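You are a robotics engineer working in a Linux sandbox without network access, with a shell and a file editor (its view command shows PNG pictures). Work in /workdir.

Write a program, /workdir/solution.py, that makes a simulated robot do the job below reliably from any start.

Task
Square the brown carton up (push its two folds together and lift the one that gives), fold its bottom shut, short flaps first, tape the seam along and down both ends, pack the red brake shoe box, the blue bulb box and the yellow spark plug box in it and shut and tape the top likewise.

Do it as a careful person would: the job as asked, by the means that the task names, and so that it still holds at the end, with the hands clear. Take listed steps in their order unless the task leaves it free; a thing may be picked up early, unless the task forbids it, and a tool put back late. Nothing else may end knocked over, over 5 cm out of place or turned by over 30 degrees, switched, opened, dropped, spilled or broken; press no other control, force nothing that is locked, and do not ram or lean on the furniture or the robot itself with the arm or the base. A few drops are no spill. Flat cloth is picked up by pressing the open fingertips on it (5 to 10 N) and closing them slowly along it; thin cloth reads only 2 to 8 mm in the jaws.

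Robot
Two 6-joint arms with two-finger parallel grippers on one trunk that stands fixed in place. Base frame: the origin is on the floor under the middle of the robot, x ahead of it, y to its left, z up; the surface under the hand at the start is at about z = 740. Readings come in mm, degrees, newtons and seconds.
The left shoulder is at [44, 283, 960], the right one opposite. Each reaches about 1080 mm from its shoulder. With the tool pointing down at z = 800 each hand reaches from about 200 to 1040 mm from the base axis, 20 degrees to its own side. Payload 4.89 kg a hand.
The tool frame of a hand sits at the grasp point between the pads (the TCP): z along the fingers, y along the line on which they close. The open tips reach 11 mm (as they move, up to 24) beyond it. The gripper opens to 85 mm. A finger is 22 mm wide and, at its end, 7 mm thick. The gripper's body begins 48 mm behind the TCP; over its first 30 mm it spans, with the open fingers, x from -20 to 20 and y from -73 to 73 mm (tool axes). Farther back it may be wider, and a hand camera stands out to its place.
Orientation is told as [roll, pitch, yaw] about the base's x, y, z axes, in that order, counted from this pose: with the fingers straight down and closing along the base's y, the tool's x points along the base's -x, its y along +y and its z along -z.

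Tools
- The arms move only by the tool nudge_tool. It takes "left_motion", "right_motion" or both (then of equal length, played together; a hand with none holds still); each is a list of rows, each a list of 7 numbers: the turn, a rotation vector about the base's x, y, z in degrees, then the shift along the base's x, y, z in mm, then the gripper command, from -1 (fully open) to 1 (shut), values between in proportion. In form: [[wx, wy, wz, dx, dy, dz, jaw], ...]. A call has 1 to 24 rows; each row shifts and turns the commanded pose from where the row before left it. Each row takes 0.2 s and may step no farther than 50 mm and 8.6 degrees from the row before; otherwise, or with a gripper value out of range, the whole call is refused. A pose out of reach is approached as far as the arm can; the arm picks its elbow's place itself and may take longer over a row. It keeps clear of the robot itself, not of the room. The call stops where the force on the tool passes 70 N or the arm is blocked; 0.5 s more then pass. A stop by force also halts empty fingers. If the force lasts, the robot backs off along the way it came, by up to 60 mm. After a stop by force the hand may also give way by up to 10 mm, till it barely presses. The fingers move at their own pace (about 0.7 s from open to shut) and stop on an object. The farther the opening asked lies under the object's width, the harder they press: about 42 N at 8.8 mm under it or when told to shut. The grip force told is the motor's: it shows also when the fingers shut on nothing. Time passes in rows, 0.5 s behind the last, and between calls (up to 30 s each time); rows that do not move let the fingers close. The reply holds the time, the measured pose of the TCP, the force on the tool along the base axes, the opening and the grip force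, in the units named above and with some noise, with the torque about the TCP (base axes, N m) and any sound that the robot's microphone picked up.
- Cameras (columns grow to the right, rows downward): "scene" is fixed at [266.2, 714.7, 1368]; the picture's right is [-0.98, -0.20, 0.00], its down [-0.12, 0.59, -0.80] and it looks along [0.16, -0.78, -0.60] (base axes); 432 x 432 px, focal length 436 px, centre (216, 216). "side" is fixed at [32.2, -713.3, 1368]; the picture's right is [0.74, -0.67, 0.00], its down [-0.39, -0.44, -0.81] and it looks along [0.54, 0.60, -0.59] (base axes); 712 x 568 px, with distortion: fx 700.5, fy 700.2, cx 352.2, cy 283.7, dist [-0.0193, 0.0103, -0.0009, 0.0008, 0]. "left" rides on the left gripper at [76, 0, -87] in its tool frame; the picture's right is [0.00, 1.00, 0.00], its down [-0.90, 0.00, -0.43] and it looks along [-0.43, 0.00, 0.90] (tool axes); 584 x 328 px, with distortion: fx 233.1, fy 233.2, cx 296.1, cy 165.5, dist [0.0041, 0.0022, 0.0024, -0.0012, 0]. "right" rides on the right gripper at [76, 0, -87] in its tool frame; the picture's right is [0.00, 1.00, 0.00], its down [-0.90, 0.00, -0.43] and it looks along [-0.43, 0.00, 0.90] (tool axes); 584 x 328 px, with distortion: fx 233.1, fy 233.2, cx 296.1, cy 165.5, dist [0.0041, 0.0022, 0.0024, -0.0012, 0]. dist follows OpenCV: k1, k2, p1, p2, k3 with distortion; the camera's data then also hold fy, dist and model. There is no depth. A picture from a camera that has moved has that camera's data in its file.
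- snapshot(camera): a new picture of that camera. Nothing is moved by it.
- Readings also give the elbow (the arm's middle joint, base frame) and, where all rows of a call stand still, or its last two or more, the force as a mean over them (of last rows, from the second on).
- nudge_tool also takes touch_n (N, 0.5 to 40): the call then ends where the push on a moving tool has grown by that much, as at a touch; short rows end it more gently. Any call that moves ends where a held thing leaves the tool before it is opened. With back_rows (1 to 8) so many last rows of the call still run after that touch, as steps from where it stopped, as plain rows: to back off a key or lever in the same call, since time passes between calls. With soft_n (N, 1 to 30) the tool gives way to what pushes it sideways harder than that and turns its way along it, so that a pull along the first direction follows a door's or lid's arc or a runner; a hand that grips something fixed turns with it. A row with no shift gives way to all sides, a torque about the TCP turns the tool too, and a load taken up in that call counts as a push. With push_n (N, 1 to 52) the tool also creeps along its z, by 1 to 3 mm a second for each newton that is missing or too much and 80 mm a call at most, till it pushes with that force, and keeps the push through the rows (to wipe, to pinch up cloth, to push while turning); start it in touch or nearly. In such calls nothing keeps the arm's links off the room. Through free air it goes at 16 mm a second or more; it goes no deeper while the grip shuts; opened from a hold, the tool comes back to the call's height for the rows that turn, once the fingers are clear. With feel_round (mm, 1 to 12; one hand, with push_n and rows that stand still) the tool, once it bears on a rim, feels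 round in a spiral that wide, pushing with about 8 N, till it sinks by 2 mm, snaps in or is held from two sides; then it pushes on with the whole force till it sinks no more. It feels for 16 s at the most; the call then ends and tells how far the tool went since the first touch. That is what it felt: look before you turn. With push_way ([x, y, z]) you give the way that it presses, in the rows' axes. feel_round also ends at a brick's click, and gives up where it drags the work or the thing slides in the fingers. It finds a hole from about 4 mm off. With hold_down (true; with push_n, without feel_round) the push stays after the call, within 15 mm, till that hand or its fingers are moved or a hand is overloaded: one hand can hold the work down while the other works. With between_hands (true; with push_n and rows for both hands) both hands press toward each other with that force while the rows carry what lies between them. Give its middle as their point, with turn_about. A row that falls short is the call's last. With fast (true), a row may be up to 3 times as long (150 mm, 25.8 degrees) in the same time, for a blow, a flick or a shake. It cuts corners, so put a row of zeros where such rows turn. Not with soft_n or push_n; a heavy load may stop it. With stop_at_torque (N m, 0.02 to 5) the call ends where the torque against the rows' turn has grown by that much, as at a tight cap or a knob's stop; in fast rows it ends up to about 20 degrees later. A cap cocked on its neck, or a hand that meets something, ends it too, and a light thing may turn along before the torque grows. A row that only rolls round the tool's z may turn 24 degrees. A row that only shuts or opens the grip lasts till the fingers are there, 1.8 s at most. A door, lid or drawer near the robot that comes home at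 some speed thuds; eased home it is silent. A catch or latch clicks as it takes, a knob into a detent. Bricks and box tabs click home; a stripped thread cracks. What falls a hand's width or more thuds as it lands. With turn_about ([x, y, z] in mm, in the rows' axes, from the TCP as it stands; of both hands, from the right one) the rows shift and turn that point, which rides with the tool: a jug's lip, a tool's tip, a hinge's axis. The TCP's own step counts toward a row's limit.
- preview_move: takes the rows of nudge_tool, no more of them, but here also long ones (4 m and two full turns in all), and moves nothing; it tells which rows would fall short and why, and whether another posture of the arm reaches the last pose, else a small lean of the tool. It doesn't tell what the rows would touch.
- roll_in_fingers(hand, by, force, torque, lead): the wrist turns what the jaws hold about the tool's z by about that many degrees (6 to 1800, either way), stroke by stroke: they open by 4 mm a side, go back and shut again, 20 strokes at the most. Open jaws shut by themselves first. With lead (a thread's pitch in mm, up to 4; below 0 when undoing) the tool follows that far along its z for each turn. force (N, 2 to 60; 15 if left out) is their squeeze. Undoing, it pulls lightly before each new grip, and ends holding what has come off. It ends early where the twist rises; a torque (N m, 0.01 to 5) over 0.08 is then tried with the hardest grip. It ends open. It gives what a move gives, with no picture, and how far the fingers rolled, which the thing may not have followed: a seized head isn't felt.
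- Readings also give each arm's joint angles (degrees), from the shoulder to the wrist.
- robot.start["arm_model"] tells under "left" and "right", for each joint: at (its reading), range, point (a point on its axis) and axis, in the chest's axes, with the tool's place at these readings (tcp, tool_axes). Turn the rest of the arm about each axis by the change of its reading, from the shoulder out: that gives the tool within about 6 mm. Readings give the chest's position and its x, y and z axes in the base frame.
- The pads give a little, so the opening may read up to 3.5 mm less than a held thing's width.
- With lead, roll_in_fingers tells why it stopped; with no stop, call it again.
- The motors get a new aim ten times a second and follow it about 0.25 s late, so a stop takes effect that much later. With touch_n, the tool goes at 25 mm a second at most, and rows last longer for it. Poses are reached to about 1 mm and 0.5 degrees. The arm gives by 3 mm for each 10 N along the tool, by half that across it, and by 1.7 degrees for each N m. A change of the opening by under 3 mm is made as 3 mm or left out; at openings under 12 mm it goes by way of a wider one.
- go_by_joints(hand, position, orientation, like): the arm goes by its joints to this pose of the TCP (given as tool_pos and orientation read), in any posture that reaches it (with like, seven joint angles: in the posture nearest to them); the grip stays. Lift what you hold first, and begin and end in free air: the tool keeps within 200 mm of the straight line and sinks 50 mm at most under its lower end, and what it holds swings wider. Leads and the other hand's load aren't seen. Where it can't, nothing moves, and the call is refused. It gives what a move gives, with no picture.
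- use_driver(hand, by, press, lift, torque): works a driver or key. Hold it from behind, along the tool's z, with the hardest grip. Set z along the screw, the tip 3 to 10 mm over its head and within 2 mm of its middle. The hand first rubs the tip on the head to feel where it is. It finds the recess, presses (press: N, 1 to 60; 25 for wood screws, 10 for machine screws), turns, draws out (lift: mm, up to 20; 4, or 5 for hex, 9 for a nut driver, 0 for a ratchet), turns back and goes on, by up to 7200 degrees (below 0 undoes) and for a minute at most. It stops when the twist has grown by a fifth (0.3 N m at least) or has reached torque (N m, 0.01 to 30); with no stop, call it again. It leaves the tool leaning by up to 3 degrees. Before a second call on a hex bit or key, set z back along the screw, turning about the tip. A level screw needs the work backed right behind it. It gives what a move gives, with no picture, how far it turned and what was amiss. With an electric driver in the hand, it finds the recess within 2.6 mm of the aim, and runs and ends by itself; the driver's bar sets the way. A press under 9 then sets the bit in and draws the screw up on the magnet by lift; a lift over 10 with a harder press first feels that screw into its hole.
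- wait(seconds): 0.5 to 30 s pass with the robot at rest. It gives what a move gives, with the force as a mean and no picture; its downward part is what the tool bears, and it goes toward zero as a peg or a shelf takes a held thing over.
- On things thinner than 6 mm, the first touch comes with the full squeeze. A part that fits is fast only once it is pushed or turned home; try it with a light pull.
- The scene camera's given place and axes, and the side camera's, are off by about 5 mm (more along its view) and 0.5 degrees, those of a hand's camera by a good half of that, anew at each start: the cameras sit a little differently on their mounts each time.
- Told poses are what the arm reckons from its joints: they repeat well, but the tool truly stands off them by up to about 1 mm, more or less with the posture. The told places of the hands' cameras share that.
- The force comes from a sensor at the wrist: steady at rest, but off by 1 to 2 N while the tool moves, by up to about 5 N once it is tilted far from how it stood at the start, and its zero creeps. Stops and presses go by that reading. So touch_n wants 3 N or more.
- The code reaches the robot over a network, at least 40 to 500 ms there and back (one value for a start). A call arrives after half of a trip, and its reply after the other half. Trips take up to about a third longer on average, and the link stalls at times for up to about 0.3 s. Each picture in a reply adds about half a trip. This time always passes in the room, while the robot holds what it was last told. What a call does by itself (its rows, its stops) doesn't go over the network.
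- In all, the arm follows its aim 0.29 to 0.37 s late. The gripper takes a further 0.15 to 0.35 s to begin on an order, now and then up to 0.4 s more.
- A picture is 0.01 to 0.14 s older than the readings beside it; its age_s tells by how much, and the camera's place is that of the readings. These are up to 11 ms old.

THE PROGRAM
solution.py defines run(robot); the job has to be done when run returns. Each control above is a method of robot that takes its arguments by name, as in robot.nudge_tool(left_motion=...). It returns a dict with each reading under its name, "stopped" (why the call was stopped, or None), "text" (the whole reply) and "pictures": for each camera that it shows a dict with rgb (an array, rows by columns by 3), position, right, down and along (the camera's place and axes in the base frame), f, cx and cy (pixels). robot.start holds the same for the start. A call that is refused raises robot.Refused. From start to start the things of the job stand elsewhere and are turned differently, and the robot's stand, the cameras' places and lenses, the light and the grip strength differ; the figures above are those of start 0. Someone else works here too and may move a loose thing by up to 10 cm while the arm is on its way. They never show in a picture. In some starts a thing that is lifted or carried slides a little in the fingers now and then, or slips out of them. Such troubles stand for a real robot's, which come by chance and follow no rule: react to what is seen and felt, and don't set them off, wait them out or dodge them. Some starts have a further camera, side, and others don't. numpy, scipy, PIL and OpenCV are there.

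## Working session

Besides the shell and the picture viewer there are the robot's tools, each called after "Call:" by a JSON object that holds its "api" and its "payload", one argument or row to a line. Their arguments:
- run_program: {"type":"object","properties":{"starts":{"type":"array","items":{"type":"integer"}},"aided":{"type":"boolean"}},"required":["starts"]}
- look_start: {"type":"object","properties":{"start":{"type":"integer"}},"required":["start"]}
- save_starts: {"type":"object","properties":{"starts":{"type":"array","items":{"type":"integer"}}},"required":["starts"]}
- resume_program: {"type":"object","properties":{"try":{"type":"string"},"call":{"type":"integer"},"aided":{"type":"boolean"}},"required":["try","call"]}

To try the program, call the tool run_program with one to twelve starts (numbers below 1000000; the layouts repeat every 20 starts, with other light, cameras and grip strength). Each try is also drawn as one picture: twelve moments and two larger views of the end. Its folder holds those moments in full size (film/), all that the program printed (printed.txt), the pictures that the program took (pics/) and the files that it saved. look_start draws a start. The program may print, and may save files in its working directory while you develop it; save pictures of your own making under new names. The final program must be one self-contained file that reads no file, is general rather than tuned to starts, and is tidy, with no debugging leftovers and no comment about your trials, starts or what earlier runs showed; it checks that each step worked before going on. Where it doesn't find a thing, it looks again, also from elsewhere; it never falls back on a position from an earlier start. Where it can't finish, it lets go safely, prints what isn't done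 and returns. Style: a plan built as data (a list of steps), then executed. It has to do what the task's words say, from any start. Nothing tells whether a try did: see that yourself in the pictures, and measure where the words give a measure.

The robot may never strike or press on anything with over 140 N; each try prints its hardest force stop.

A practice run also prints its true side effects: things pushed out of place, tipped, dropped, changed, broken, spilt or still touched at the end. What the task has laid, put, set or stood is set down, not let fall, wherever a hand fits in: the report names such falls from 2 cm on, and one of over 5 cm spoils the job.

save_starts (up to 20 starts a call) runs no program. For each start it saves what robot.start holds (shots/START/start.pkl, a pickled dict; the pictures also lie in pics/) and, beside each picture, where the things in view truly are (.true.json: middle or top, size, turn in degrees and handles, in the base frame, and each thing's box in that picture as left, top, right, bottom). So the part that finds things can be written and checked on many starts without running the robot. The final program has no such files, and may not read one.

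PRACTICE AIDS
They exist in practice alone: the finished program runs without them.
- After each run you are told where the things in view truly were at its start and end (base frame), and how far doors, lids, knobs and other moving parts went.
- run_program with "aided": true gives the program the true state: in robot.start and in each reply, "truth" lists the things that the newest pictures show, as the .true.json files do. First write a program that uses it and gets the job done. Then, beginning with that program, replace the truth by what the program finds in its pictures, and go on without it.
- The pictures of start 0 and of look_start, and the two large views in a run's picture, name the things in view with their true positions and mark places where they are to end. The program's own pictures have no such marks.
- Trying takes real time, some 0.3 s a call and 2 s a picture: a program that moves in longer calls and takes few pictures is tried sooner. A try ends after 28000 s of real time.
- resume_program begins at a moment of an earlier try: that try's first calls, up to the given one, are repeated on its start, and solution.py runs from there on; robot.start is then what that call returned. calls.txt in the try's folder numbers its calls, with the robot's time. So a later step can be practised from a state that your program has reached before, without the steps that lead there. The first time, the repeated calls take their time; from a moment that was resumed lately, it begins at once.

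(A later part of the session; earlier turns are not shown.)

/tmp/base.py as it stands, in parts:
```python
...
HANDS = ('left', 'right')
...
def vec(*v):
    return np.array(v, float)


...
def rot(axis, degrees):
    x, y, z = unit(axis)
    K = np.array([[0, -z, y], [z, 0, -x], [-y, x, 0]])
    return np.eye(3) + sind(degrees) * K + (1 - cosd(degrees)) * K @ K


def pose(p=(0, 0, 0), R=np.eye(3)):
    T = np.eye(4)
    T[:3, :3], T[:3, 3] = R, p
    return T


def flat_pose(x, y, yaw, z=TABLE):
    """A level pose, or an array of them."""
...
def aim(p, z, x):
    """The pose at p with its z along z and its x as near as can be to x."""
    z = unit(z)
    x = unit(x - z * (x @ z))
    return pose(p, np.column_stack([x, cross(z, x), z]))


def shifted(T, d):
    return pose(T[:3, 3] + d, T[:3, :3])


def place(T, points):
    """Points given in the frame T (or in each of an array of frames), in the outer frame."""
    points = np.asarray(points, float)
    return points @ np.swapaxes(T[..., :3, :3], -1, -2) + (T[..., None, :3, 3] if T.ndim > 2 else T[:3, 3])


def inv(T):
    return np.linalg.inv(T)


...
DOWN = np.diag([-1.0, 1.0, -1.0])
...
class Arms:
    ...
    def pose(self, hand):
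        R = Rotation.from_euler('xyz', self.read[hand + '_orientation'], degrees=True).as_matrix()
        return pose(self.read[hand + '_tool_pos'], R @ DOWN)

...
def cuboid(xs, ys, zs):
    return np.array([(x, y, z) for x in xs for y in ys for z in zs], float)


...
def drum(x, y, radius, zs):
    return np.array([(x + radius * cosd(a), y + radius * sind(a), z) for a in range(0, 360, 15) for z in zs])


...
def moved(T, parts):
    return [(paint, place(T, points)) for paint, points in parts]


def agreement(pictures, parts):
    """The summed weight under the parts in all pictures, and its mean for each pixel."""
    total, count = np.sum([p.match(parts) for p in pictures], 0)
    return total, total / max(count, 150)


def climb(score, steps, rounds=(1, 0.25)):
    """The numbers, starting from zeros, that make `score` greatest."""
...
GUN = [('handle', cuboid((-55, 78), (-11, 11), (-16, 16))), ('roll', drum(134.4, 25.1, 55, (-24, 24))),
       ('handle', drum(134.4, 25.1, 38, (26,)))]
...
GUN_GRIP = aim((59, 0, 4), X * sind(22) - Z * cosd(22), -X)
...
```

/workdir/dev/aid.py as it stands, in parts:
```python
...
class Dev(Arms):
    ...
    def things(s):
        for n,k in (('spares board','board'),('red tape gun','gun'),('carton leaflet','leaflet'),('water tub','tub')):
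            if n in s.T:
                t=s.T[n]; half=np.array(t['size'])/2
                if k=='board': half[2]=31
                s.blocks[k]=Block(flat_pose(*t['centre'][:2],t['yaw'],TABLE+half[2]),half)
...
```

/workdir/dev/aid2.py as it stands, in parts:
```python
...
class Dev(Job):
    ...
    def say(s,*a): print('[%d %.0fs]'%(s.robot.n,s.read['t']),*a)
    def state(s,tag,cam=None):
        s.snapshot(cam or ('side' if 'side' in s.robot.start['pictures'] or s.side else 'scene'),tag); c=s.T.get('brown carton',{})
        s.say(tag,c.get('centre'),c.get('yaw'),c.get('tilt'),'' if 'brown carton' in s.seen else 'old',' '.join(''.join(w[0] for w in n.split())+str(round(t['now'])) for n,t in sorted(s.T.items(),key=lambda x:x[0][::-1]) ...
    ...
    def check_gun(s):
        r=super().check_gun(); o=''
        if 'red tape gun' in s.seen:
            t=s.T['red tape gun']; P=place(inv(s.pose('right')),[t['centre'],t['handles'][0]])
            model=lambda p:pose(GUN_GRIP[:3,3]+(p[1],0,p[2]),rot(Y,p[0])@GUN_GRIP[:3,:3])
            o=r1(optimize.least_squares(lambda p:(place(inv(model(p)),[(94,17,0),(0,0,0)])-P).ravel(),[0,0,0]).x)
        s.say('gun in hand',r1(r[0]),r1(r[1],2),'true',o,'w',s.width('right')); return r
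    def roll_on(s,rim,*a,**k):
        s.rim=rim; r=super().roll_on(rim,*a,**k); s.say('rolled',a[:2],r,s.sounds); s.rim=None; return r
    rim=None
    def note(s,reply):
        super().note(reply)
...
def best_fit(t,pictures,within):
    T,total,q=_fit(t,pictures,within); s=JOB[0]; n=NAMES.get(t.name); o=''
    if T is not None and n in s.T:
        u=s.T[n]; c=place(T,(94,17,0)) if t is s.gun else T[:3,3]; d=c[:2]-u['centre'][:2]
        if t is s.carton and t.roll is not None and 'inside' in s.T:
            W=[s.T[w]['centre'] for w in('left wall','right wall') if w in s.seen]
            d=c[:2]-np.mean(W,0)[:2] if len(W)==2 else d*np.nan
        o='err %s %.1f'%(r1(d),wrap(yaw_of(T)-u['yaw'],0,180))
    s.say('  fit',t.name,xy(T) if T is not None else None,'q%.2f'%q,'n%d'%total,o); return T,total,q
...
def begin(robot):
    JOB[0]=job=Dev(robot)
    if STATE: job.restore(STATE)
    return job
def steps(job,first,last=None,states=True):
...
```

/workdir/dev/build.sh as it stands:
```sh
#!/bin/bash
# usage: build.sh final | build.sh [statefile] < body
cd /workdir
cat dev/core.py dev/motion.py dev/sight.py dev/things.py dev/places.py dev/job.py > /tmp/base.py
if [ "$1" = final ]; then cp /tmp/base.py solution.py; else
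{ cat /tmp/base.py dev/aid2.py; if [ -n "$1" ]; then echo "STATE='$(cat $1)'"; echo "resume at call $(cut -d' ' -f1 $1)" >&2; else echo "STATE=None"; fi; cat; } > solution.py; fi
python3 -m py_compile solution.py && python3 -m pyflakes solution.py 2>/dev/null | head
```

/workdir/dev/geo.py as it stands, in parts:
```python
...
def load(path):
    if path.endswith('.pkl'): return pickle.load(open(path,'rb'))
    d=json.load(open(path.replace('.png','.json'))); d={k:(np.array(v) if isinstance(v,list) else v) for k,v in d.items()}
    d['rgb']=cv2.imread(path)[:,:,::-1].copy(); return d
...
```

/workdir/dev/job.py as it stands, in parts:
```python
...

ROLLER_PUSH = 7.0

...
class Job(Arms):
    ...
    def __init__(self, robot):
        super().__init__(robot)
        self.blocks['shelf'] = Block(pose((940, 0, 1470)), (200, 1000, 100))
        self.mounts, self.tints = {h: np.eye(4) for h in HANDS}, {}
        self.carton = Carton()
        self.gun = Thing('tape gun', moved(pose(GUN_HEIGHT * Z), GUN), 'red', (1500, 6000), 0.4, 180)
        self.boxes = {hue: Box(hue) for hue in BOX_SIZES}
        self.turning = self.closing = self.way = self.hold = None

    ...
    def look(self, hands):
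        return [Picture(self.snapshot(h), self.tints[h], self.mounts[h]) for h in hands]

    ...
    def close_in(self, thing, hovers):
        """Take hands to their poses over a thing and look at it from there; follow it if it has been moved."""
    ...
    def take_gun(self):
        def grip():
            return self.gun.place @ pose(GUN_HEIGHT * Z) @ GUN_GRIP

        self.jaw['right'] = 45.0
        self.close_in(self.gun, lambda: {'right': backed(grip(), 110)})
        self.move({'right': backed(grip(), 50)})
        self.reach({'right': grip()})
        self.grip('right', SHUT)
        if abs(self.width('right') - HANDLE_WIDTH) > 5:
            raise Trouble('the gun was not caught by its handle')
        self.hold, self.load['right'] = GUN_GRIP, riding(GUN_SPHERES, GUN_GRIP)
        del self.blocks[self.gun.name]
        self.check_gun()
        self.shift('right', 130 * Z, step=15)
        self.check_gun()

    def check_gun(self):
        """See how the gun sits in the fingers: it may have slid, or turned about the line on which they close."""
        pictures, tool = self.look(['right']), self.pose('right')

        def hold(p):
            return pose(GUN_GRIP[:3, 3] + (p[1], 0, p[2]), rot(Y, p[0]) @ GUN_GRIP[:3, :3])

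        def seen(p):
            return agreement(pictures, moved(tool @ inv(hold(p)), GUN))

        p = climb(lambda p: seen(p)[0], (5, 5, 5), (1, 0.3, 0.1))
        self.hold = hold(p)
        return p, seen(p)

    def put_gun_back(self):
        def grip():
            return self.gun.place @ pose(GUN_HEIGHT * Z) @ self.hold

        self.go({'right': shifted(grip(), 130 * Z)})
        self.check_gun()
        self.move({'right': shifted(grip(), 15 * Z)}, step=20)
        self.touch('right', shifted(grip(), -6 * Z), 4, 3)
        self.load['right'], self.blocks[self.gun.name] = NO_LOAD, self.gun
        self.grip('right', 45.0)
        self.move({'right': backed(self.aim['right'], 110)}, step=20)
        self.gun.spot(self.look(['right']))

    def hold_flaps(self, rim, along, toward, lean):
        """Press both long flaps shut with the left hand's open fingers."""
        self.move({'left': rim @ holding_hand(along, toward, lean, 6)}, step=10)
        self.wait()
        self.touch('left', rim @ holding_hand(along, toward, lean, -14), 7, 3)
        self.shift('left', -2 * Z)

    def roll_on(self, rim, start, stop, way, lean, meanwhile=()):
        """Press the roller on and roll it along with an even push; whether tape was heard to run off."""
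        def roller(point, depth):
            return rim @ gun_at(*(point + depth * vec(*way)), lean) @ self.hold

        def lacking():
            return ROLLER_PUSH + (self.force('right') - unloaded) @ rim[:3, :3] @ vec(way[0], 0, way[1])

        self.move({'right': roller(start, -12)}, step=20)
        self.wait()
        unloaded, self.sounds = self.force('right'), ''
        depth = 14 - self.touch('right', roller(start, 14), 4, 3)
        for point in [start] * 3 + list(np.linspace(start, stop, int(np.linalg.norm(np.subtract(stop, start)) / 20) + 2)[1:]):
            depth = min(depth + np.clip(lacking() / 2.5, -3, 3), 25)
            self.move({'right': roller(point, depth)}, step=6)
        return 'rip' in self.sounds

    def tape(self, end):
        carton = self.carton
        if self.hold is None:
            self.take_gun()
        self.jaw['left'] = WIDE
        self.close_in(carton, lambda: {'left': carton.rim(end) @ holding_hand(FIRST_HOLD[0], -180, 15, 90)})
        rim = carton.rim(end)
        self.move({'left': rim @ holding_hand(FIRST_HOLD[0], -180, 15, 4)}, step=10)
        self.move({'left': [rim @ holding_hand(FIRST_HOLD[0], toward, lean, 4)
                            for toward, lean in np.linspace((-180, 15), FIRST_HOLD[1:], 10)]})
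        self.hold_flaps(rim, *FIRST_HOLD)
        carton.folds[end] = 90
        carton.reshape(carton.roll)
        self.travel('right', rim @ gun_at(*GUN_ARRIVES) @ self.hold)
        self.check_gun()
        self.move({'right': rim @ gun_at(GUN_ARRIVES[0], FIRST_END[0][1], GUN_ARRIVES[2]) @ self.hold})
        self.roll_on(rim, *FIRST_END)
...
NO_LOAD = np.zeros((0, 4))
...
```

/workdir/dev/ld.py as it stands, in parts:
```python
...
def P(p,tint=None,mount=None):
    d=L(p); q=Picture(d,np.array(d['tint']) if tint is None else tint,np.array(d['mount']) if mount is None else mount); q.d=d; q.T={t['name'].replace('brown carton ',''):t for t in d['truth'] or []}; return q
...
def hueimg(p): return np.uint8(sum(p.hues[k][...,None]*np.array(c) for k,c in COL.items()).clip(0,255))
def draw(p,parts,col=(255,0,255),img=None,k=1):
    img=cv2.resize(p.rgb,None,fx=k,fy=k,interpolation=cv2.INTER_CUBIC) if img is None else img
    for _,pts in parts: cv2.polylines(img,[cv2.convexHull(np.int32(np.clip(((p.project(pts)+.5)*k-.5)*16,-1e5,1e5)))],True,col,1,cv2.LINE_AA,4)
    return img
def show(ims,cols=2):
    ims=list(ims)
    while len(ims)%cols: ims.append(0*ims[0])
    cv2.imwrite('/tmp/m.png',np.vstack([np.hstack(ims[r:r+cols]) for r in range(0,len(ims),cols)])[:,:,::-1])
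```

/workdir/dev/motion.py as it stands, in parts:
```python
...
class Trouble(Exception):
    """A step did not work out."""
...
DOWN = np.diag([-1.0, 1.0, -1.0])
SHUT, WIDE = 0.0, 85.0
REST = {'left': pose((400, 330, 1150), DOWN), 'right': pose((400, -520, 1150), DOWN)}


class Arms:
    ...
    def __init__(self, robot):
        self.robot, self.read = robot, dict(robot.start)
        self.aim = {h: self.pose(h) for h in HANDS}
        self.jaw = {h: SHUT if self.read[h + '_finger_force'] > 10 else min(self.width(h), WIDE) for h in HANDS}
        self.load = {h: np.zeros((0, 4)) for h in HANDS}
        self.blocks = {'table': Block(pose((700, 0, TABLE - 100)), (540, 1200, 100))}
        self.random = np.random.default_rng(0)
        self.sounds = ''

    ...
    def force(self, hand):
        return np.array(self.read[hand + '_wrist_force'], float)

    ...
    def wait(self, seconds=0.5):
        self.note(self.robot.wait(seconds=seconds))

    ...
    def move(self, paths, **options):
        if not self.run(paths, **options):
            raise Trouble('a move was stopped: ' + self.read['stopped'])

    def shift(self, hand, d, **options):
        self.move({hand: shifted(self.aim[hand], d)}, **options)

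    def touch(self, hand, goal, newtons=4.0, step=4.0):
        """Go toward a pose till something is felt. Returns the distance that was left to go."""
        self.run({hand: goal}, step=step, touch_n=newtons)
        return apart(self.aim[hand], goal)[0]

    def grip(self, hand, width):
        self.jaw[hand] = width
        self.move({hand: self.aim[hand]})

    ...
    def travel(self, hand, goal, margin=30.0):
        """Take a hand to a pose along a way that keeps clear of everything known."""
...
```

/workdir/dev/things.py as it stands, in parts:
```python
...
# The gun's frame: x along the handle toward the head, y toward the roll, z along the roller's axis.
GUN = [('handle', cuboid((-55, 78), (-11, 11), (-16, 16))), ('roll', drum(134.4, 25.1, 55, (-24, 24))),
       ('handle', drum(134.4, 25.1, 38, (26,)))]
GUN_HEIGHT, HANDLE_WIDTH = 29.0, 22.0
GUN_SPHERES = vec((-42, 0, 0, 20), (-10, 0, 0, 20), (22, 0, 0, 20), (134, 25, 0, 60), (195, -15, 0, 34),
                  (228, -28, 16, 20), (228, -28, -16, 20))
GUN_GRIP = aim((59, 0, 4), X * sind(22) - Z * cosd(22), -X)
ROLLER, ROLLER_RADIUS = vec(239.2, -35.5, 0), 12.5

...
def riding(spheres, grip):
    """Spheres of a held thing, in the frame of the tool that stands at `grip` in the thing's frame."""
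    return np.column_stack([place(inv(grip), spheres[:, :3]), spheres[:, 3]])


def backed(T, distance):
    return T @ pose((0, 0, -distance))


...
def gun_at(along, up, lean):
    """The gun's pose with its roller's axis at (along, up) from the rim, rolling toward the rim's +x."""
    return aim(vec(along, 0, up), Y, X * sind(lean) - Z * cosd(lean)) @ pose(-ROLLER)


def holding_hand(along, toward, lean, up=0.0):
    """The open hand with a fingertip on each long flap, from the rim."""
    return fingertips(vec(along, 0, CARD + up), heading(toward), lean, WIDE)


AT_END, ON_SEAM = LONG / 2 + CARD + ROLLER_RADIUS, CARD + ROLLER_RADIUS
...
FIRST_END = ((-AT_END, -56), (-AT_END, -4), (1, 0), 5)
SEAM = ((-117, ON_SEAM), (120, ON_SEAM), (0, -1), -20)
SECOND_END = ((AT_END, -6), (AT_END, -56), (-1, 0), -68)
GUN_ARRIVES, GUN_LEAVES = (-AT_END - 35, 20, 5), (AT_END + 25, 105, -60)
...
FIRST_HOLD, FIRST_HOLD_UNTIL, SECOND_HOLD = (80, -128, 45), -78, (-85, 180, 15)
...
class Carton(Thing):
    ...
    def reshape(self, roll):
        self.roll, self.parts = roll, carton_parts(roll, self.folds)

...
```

View /tmp/m.png

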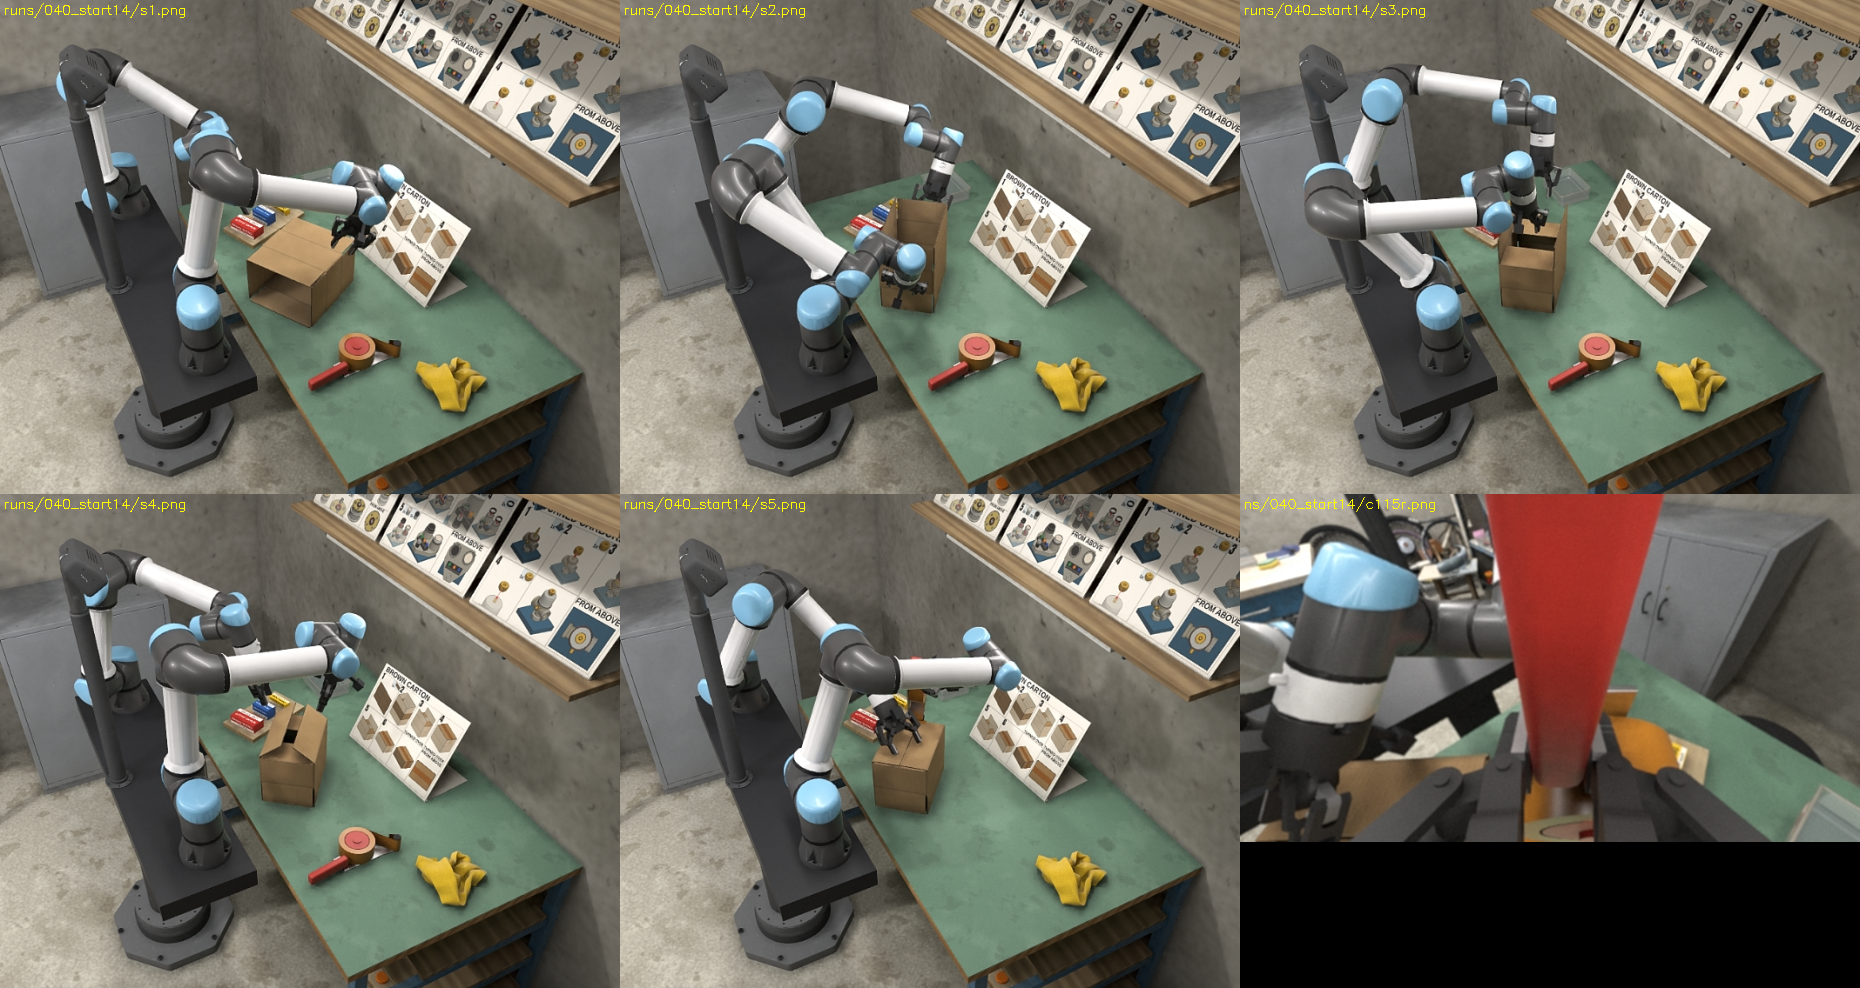

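```bash
cd /workdir; ls runs/040_start14/ | grep -E "c(09|1).*png"; python3 - <<'E'
exec(open('dev/ld.py').read()); ims=[]
G2=[('handle', cuboid((-30, 78), (-11, 11), (-16, 16)))]+GUN[1:]
def tool(d,h='right'): return pose(d['read'][h+'_tool_pos'],Rotation.from_euler('xyz',d['read'][h+'_orientation'],degrees=True).as_matrix()@DOWN)
hold=lambda p:pose(GUN_GRIP[:3,3]+(p[1],0,p[2]),rot(Y,p[0])@GUN_GRIP[:3,:3])
for n,tr in(('c102r',(0.1,-1.2,.7)),('c104r',(-1.9,-2.4,.7)),('c115r',(-2.2,-2.4,.4))):
    p=P('runs/040_start14/'+n); ims+=[draw(p,moved(tool(p.d)@inv(hold(tr)),G2),k=1.5),cv2.resize(hueimg(p),None,fx=1.5,fy=1.5)]
p=P('runs/040_start14/c098r'); t=p.T['red tape gun']; ims+=[draw(p,moved(flat_pose(*t['handles'][0][:2],t['yaw'],769),GUN),k=1.5),cv2.resize(hueimg(p),None,fx=1.5,fy=1.5)]
show(ims)
E
```

```text
c094l.png
c095r.png
c098r.png
c102r.png
c104r.png
c106l.png
c115r.png
```

View /tmp/m.png

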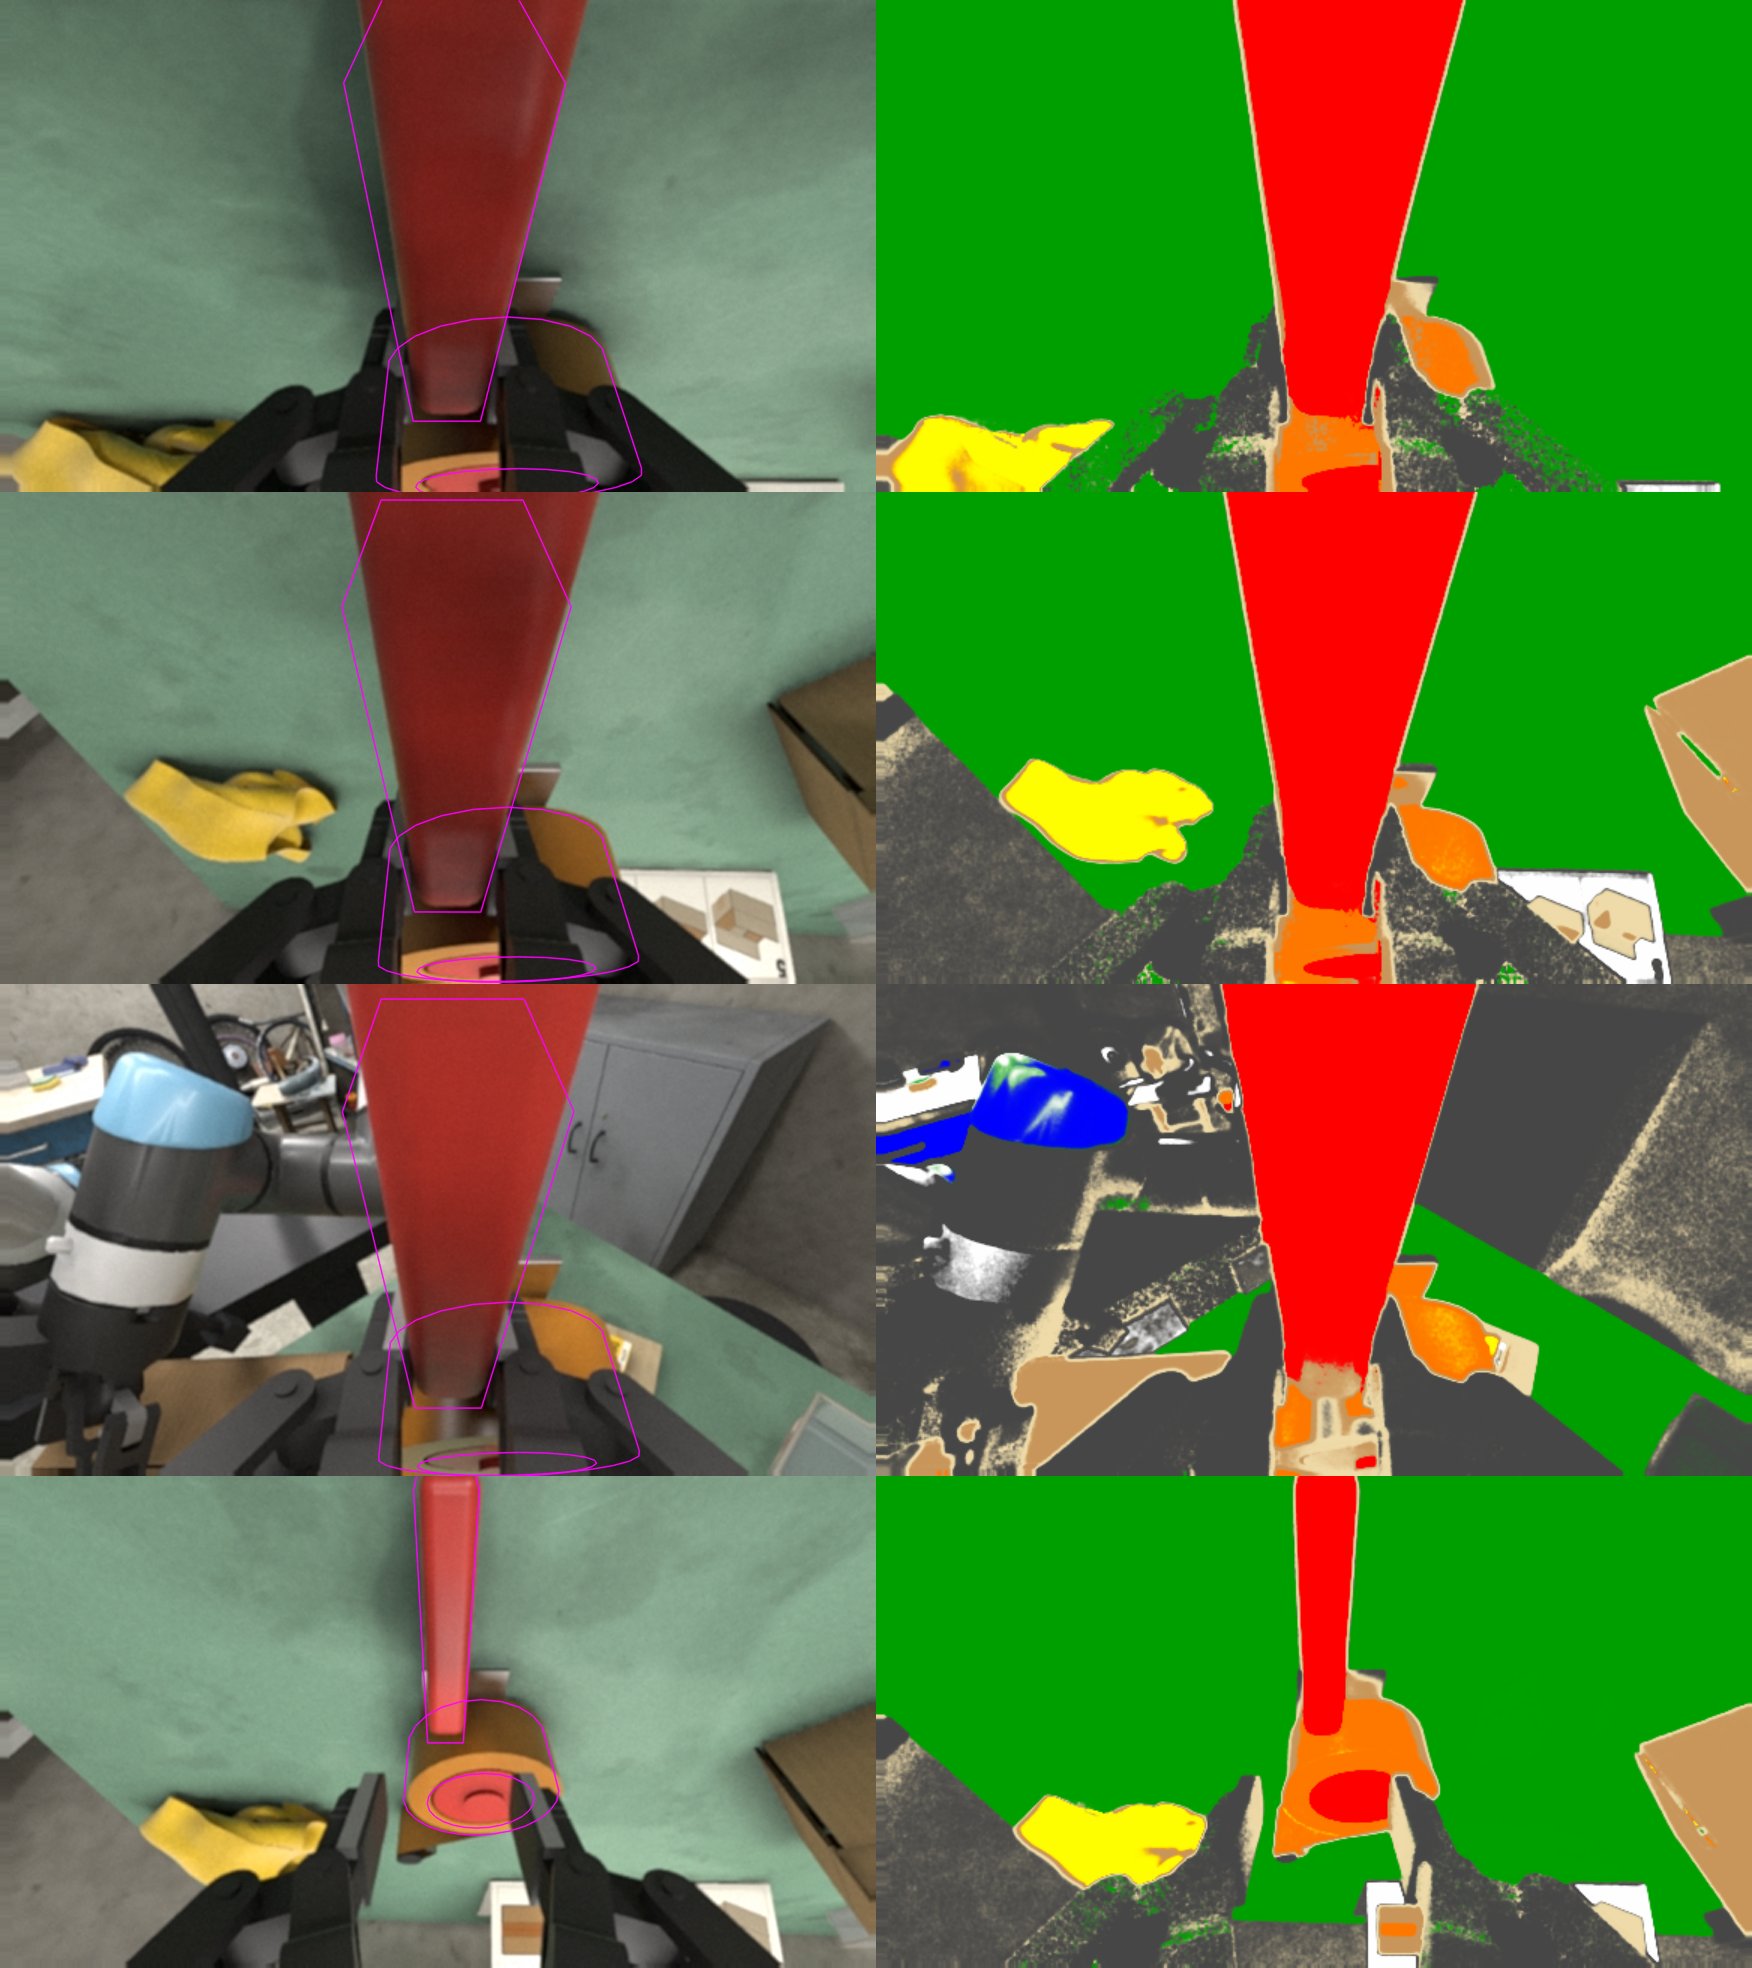

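```bash
cd /workdir; python3 - <<'E'
exec(open('dev/ld.py').read())
p0=P('runs/040_start14/c098r'); t=p0.T['red tape gun']; print(t); G=flat_pose(*t['handles'][0][:2],t['yaw'],769)
ps=[p0]+[P(f[:-4],np.array(p0.d['tint']),np.array(p0.d['mount'])) for f in sorted(glob.glob('runs/040_start14/c0[01]*r.png'))]
def model(q):
    r=4+q[2]
    return [('handle',np.vstack([cuboid((-55+q[0],78+q[1]),(-11,11),(-16+r,16-r)),cuboid((-55+q[0],78+q[1]),(-11+r,11-r),(-16,16))])),('roll',drum(134.4+q[3],25.1+q[4],55+q[5],(-24,24))),('handle',drum(134.4+q[3],25.1+q[4],38+q[6],(26,)))]
for sub in (ps[:1],ps[1:],ps):
    q=climb(lambda q:agreement(sub,moved(G@flat_pose(0,q[7],q[8],0),model(q)))[0],[3,3,2,3,3,2,2,2,1],(1,.5,.2,.1)); print(np.round(q,1))
def handle_line(p):
    rows=np.arange(4,150,4); w=p.hues['red'][rows,170:420].sum(1); depth=p.K[0,0]*20/w
    pts=place(GUN_GRIP@pose((76,0,-87),rot(Y,-25.5)@rot(Z,90)),np.column_stack([0*depth,(rows-p.K[1,2])/p.K[1,1]*depth,depth]))
    k=np.polyfit(pts[:,0]-59,pts[:,2],1); return np.degrees(np.arctan(k[0])),k[1],pts[[0,-1],0]
for n in('c102r','c104r','c115r'): print(handle_line(P('runs/040_start14/'+n)))
E
```

```text
{'name': 'red tape gun', 'centre': [440.0, -593.0, 769.0], 'size': [307.0, 125.0, 58.0], 'yaw': 8.0, 'tilt': 0, 'foot_top_z': [740.0, 798.0], 'handles': [[350.0, -623.0, 769.0]]}
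[ 0.7  1.   9.  -6.2  1.  -3.7 -3.3  1.2 -0.3]
[ 1.9  2.   3.6 -3.8  0.6 -2.1 -3.1 -0.2  1.2]
[ 1.6  1.3  2.9 -4.7  2.2 -2.6 -3.1  1.3 -0.5]
(np.float64(-1.4136843529013197), np.float64(16.64577357331826), array([-35.56076994,  -8.40769864]))
(np.float64(-3.1691890851844393), np.float64(17.033993337767), array([-36.31025752, -10.91280111]))
(np.float64(-1.9637724213188346), np.float64(19.990871325634618), array([-36.51057984, -12.24316093]))
```

```bash
cd /workdir; python3 - <<'E'
p='dev/things.py'; s=open(p).read()
s=s.replace("""GUN = [('handle', cuboid((-55, 78), (-11, 11), (-16, 16))), ('roll', drum(134.4, 25.1, 55, (-24, 24))),
       ('handle', drum(134.4, 25.1, 38, (26,)))]""","""GUN = [('handle', np.vstack([cuboid((-55, 76), (-11, 11), (-10, 10)), cuboid((-55, 76), (-5, 5), (-16, 16))])),
       ('roll', drum(130.5, 26, 53, (-24, 24))), ('handle', drum(130.5, 26, 35.5, (26,)))]""")
s=s.replace("(134, 25, 0, 60), (195, -15, 0, 34),\n                  (228, -28, 16, 20), (228, -28, -16, 20))","(131, 26, 0, 59), (192, -13, 0, 34),\n                  (224, -26, 16, 20), (224, -26, -16, 20))")
s=s.replace("vec(239.2, -35.5, 0), 12.5","vec(235, -33, 0), 12.5")
open(p,'w').write(s)
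p='dev/motion.py'; s=open(p).read()
s=s.replace("SHUT, WIDE = 0.0, 85.0\n","SHUT, WIDE = 0.0, 85.0\nNO_LOAD = np.zeros((0, 4))\n").replace("{h: np.zeros((0, 4)) for h in HANDS}","{h: NO_LOAD for h in HANDS}")
s=s.replace("""    def grip(self""","""    def hold_down(self, hand, newtons):
        \"\"\"Press straight down, and keep pressing till the hand is moved again.\"\"\"
        self.move({hand: [self.aim[hand]] * 8}, push_n=newtons, push_way=[0, 0, -1], hold_down=True)
        self.aim[hand] = self.pose(hand)

    def grip(self""")
open(p,'w').write(s)
p='dev/job.py'; s=open(p).read()
a=s.index("    def check_gun(self):"); b=s.index("    def put_gun_back")
s=s[:a]+'''    def check_gun(self):
        """See how the gun sits in the fingers: it may have slid, or turned about the line on which they close.

        The first look, with the gun still on the table, sets the zero."""
        picture, tool = self.look(['right'])[0], self.pose('right')

        def hold(turn, along):
            return pose(GUN_GRIP[:3, 3] + along * X, rot(Y, turn) @ GUN_GRIP[:3, :3])

        rows = np.arange(40, 150)
        widths = picture.hues['red'][rows, 170:420].sum(1)
        if np.median(widths) < 40:
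            raise Trouble('the gun has slipped out of the fingers')
        eye, rays = picture.rays(np.column_stack([picture.K[0, 2] + 0 * rows, rows]))
        depths = picture.K[0, 0] * 20 / np.maximum(widths, 1) / (rays @ picture.told[:3, 2])
        handle = place(GUN_GRIP @ inv(tool), eye + rays * depths[:, None]) - (GUN_GRIP[0, 3], 0, 18)
        turn = np.degrees(np.median(handle[:, 2] / handle[:, 0]))
        along = max(range(-40, 16), key=lambda a: agreement([picture], moved(tool @ inv(hold(turn, a)), GUN[1:]))[0])
        if self.gun_zero is None:
            self.gun_zero = vec(turn, along)
        self.hold = hold(*(vec(turn, along) - self.gun_zero))
        return vec(turn, along) - self.gun_zero, self.gun_zero

'''+s[b:]
s=s.replace("self.hold, self.load['right'] = GUN_GRIP, riding(GUN_SPHERES, GUN_GRIP)","self.gun_zero, self.load['right'] = None, riding(GUN_SPHERES, GUN_GRIP)")
a=s.index("    def hold_flaps"); b=s.index("PLAN =")
s=s[:a]+'''    def hold_flaps(self, rim, along, toward, lean):
        """Press both long flaps shut, and the carton on the table, with the left hand's open fingers."""
        self.move({'left': rim @ holding_hand(along, toward, lean, -2)}, step=6)
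        self.hold_down('left', HOLDING_PUSH)

    def roll_on(self, rim, start, stop, way, lean):
        """Press the roller on and roll it along with an even push; whether tape was heard to run off."""
        def roller(point, depth):
            return rim @ gun_at(*(point + depth * vec(*way)), lean) @ self.hold

        def lacking():
            return ROLLER_PUSH + (self.force('right') - unloaded) @ rim[:3, :3] @ vec(way[0], 0, way[1])

        self.move({'right': roller(start, -12)}, step=20)
        self.wait()
        unloaded, self.sounds = self.force('right'), ''
        depth = 14 - self.touch('right', roller(start, 14), 4, 3)
        for point in [start] * 3 + list(np.linspace(start, stop, int(np.linalg.norm(np.subtract(stop, start)) / 20) + 2)[1:]):
            depth = min(depth + np.clip(lacking() / 2, -3, 3), 25)
            self.move({'right': roller(point, depth)}, step=6)
        return 'rip' in self.sounds

    def tape(self, end):
        carton = self.carton
        if self.hold is None:
            self.take_gun()
        self.jaw['left'] = WIDE
        self.close_in(carton, lambda: {'left': carton.rim(end) @ holding_hand(FIRST_HOLD[0], -180, 15, 90)})
        rim = carton.rim(end)

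        def guide(*stops):
            self.move({'right': [rim @ gun_at(*stop) @ self.hold for stop in stops]}, step=15)

        self.move({'left': rim @ holding_hand(FIRST_HOLD[0], -180, 15, 4)}, step=10)
        self.move({'left': [rim @ holding_hand(FIRST_HOLD[0], toward, lean, 4)
                            for toward, lean in np.linspace((-180, 15), FIRST_HOLD[1:], 10)]})
        self.hold_flaps(rim, *FIRST_HOLD)
        carton.folds[end] = 90
        carton.reshape(carton.roll)
        self.travel('right', rim @ gun_at(*GUN_ARRIVES) @ self.hold)
        self.check_gun()
        guide((GUN_ARRIVES[0], FIRST_END[0][1], GUN_ARRIVES[2]))
        self.roll_on(rim, *FIRST_END)
        guide((-AT_END - 9, -4, 5), (-AT_END - 9, 28, 5))
        self.roll_on(rim, SEAM[0], (FIRST_HOLD_UNTIL, ON_SEAM), *SEAM[2:])
        self.shift('left', 25 * Z, step=10)
        self.move({'left': shifted(backed(self.aim['left'], 120), -60 * rim[:3, 1])})
        self.roll_on(rim, (FIRST_HOLD_UNTIL, ON_SEAM), *SEAM[1:])
        self.travel('left', rim @ holding_hand(*SECOND_HOLD, 50))
        self.hold_flaps(rim, *SECOND_HOLD)
        guide((120, ON_SEAM + 8, SEAM[3]), (AT_END + 12, ON_SEAM + 6, -45), (AT_END + 12, -6, SECOND_END[3]))
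        self.roll_on(rim, *SECOND_END)
        self.sounds = ''
        guide((AT_END + 25, -56, SECOND_END[3]), GUN_LEAVES)
        self.shift('left', 60 * Z, step=15)
        self.put_gun_back()


'''+s[b:]
s=s.replace("ROLLER_PUSH = 7.0","ROLLER_PUSH, HOLDING_PUSH = 6.5, 24.0")
s=s.replace("self.way = self.hold = None","self.way = self.hold = self.gun_zero = None")
s=s.replace("self.load['right'], self.blocks[self.gun.name] = NO_LOAD, self.gun","self.hold, self.load['right'], self.blocks[self.gun.name] = None, NO_LOAD, self.gun")
open(p,'w').write(s)
p='dev/aid2.py'; s=open(p).read()
s=s.replace("s.say('rolled',a[:2],r,s.sounds); s.rim=None; return r","s.say('rolled',a[:2],r,s.sounds); s.rim=None\n        if s.verbose: s.state('r%d'%s.robot.n)\n        return r")
s=s.replace("place(T,(94,17,0))","place(T,(93.3,17.2,0))").replace("[(94,17,0),(0,0,0)]","[(93.3,17.2,0),(0,0,0)]")
open(p,'w').write(s)
E
dev/build.sh runs/040_start14/state5.txt <<'E'
def run(robot):
    job=begin(robot); job.verbose=1; job.gun.parts=moved(pose(GUN_HEIGHT * Z), GUN); steps(job,5)
E
```

```text
resume at call 96
```

Call:
{"api": "resume_program", "payload": {
  "try": "040_start14",
  "call": 96,
  "aided": true
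}}

```text
start 14: the program ran to its end; ended at 365 s after 83 calls; force stops 0; side effects: none; picture: runs/041_start14/film.png
truly, at the start (base frame, mm): brown carton middle [433.0, -199.0, 742.0], turned -92.0 degrees; red brake shoe box middle [424.0, 138.0, 776.0], turned 115.0 degrees; brown carton inside top [388.0, -197.0, 828.0], turned -92.0 degrees; blue bulb box middle [508.0, 170.0, 780.0], turned 111.0 degrees; yellow spark plug box middle [587.0, 201.0, 771.0], turned 108.0 degrees; spares board middle [508.0, 170.0, 749.0], turned 111.0 degrees; brown carton back top flap middle [520.0, -372.0, 752.0], turned to 0.0 degrees (shut 90.0, open 0.0); brown carton right top flap middle [515.0, -407.0, 745.0], turned to -0.0 degrees (shut 90.0, open 0.0); brown carton back wall middle [426.0, -368.0, 752.0], turned to 178.0 degrees (shut 90.0, open 0.0); brown carton right wall middle [425.0, -404.0, 745.0], turned to 2.0 degrees (shut 90.0, open 0.0); brown carton front top flap middle [526.0, -202.0, 742.0], turned to 0.0 degrees (shut 90.0, open 0.0); brown carton left top flap middle [524.0, -167.0, 749.0], turned to 0.0 degrees (shut 90.0, open 0.0); water tub middle [816.0, 250.0, 767.0], turned -90.0 degrees; brown carton left wall middle [434.0, -163.0, 749.0], turned to 2.0 degrees (shut 90.0, open 0.0); brown carton back bottom flap middle [333.0, -365.0, 752.0], turned to 0.0 degrees (shut 90.0, open 0.0); brown carton right bottom flap middle [335.0, -400.0, 745.0], turned to -0.0 degrees (shut 90.0, open 0.0)
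truly, at the end (base frame, mm): brown carton middle [384.0, -150.0, 876.0], turned -127.0 degrees; red brake shoe box middle [424.0, 138.0, 776.0], turned 115.0 degrees; brown carton inside top [453.0, -203.0, 921.0], turned -127.0 degrees; blue bulb box middle [508.0, 170.0, 780.0], turned 111.0 degrees; yellow spark plug box middle [587.0, 201.0, 771.0], turned 108.0 degrees; brown carton back bottom flap middle [492.0, -224.0, 930.0], turned to 86.4 degrees (shut 90.0, open 0.0); brown carton front bottom flap middle [418.0, -176.0, 929.0], turned to 88.1 degrees (shut 90.0, open 0.0); red tape gun middle [442.0, -591.0, 769.0], turned 8.0 degrees; brown carton back wall middle [526.0, -250.0, 876.0], turned to 87.9 degrees (shut 90.0, open 0.0); brown carton right bottom flap middle [406.0, -262.0, 923.0], turned to 89.7 degrees (shut 90.0, open 0.0); brown carton left top flap middle [529.0, -103.0, 787.0], turned to -0.0 degrees (shut 90.0, open 0.0); brown carton back top flap middle [525.0, -249.0, 783.0], turned to 1.4 degrees (shut 90.0, open 0.0); brown carton right wall middle [381.0, -297.0, 876.0], turned to 92.1 degrees (shut 90.0, open 0.0); brown carton right top flap middle [381.0, -297.0, 787.0], turned to -0.0 degrees (shut 90.0, open 0.0); yellow duster middle [659.0, -793.0, 762.0], its own corners [[718.0, -770.0, 745.0], [765.0, -834.0, 757.0], [609.0, -735.0, 783.0], [654.0, -703.0, 741.0]], 20% lying open; spares board middle [508.0, 170.0, 749.0], turned 111.0 degrees
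truly, parts that move: brown carton back top flap turns from 90 (shut) to 0 (open) degrees: 0 at the start, -7.3 to 1.6 on the way, 1.4 at the end; brown carton right top flap turns from 90 (shut) to 0 (open) degrees: -0 at the start, -0 to -0 on the way, -0 at the end; brown carton back wall turns from 90 (shut) to 0 (open) degrees: 178 at the start, 45 to 178 on the way, 87.9 at the end; brown carton right wall turns from 90 (shut) to 0 (open) degrees: 2 at the start, 2 to 135 on the way, 92.1 at the end; brown carton front top flap turns from 90 (shut) to 0 (open) degrees: 0 at the start, -0.4 to 9.2 on the way, 0.4 at the end; brown carton left top flap turns from 90 (shut) to 0 (open) degrees: 0 at the start, 0 to 0 on the way, -0 at the end; brown carton left wall turns from 90 (shut) to 0 (open) degrees: 2 at the start, 2 to 135 on the way, 92.1 at the end; brown carton back bottom flap turns from 90 (shut) to 0 (open) degrees: 0 at the start, 0 to 90.3 on the way, 86.4 at the end
] F [2.5, -4.9, -0.8] L [-0.2, 2.5, 2.8] None
[141 297s]   roller [-79.6, 0.3, 27.5] F [2.0, -4.9, 4.2] L [-0.4, 2.5, 2.8] None
[142 299s]   roller [-79.6, 0.4, 27.2] F [2.0, -5.2, 4.3] L [-0.4, 2.2, 2.8] None
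[143 300s]   roller [-79.3, -0.0, 25.7] F [2.3, -5.3, 4.8] L [-0.1, 2.4, 2.5] None
[144 302s]   roller [-60.6, -0.5, 25.6] F [1.0, -5.6, 4.7] L [-0.1, 2.5, 2.6] rip
[145 303s]   roller [-40.0, -0.3, 25.6] F [1.1, -5.4, 5.1] L [-0.3, 2.6, 2.7] rip
[146 305s]   roller [-19.8, -0.6, 25.4] F [0.9, -5.3, 5.6] L [-0.5, 2.6, 2.5] rip
[147 307s]   roller [-0.4, 0.0, 25.3] F [1.2, -5.0, 4.9] L [-0.1, 2.6, 2.8] rip
[148 309s]   roller [18.7, -0.7, 25.4] F [1.3, -5.1, 6.3] L [-0.4, 2.5, 2.9] rip
[149 310s]   roller [38.9, -0.8, 25.2] F [1.4, -5.2, 6.0] L [-0.6, 2.6, 2.6] rip
[150 312s]   roller [58.7, -1.0, 25.2] F [1.3, -4.7, 5.9] L [-0.2, 2.5, 2.5] rip
[151 314s]   roller [79.4, -0.8, 25.3] F [0.6, -5.3, 5.7] L [-0.2, 2.9, 3.2] rip
[152 316s]   roller [98.5, -0.9, 25.3] F [0.8, -4.7, 5.5] L [-0.1, 2.2, 2.7] rip
[153 318s]   roller [119.0, -1.9, 24.9] F [1.5, -5.4, 5.8] L [-0.3, 2.6, 2.7] rip
[153 318s] rolled ((-78, 16.0), (120, 16.0)) True ripripripripripripripripriprip
[154 318s] r153 [381.0, -149.0, 877.0] -127.0 90  bw88 lw92 rw92 bbf86 lbf90 rbf90 fbf86 ltf0 rtf0 ftf2
[159 332s]   roller [148.0, -1.0, -5.4] F [2.8, -6.0, -3.1] L [0.5, -0.3, 23.1] None
[160 333s]   roller [148.0, -1.0, -5.4] F [2.8, -6.0, -2.9] L [0.6, -0.6, 22.7] None
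[161 335s]   roller [138.3, -1.2, -5.6] F [2.3, -6.1, -3.1] L [0.8, -0.5, 22.5] rip
[162 337s]   roller [137.6, -0.4, -7.8] F [6.9, -6.0, -3.0] L [-1.3, -0.4, 23.0] None
[163 338s]   roller [137.1, 0.0, -8.1] F [8.1, -5.7, -2.9] L [-2.2, -0.9, 22.8] None
[164 339s]   roller [137.0, -0.1, -8.5] F [8.2, -5.6, -3.3] L [-2.6, -0.9, 22.7] None
[165 340s]   roller [136.6, -0.0, -25.0] F [9.3, -5.2, -2.4] L [-2.5, -0.9, 22.7] rip
[166 342s]   roller [136.6, 0.2, -42.0] F [9.7, -5.7, -2.8] L [-2.0, -0.9, 23.0] rip
[167 344s]   roller [136.9, 0.0, -59.0] F [10.0, -5.5, -2.4] L [-1.7, -0.8, 22.8] None
[167 344s] rolled ((136.0, -6), (136.0, -56)) True ripriprip
[168 344s] r167 [384.0, -150.0, 877.0] -127.0 90  bw88 lw92 rw92 bbf86 lbf90 rbf90 fbf88 btf2 ltf0 ftf0
[169 348s] heard snap
[173 355s] gun in hand [-5.7, -2.0] [3.21, 2.0] true [-5.2, -4.2, 0.0] w 22.0
[178 364s]   fit tape gun (352, -620, 8) q0.81 n10069 err [0.0, 0.9] 0.1
[179 364s] s5 [384.0, -150.0, 876.0] -127.0 90  bw88 lw92 rw92 bbf86 lbf90 rbf90 fbf88 btf1 ltf0 ftf0
```

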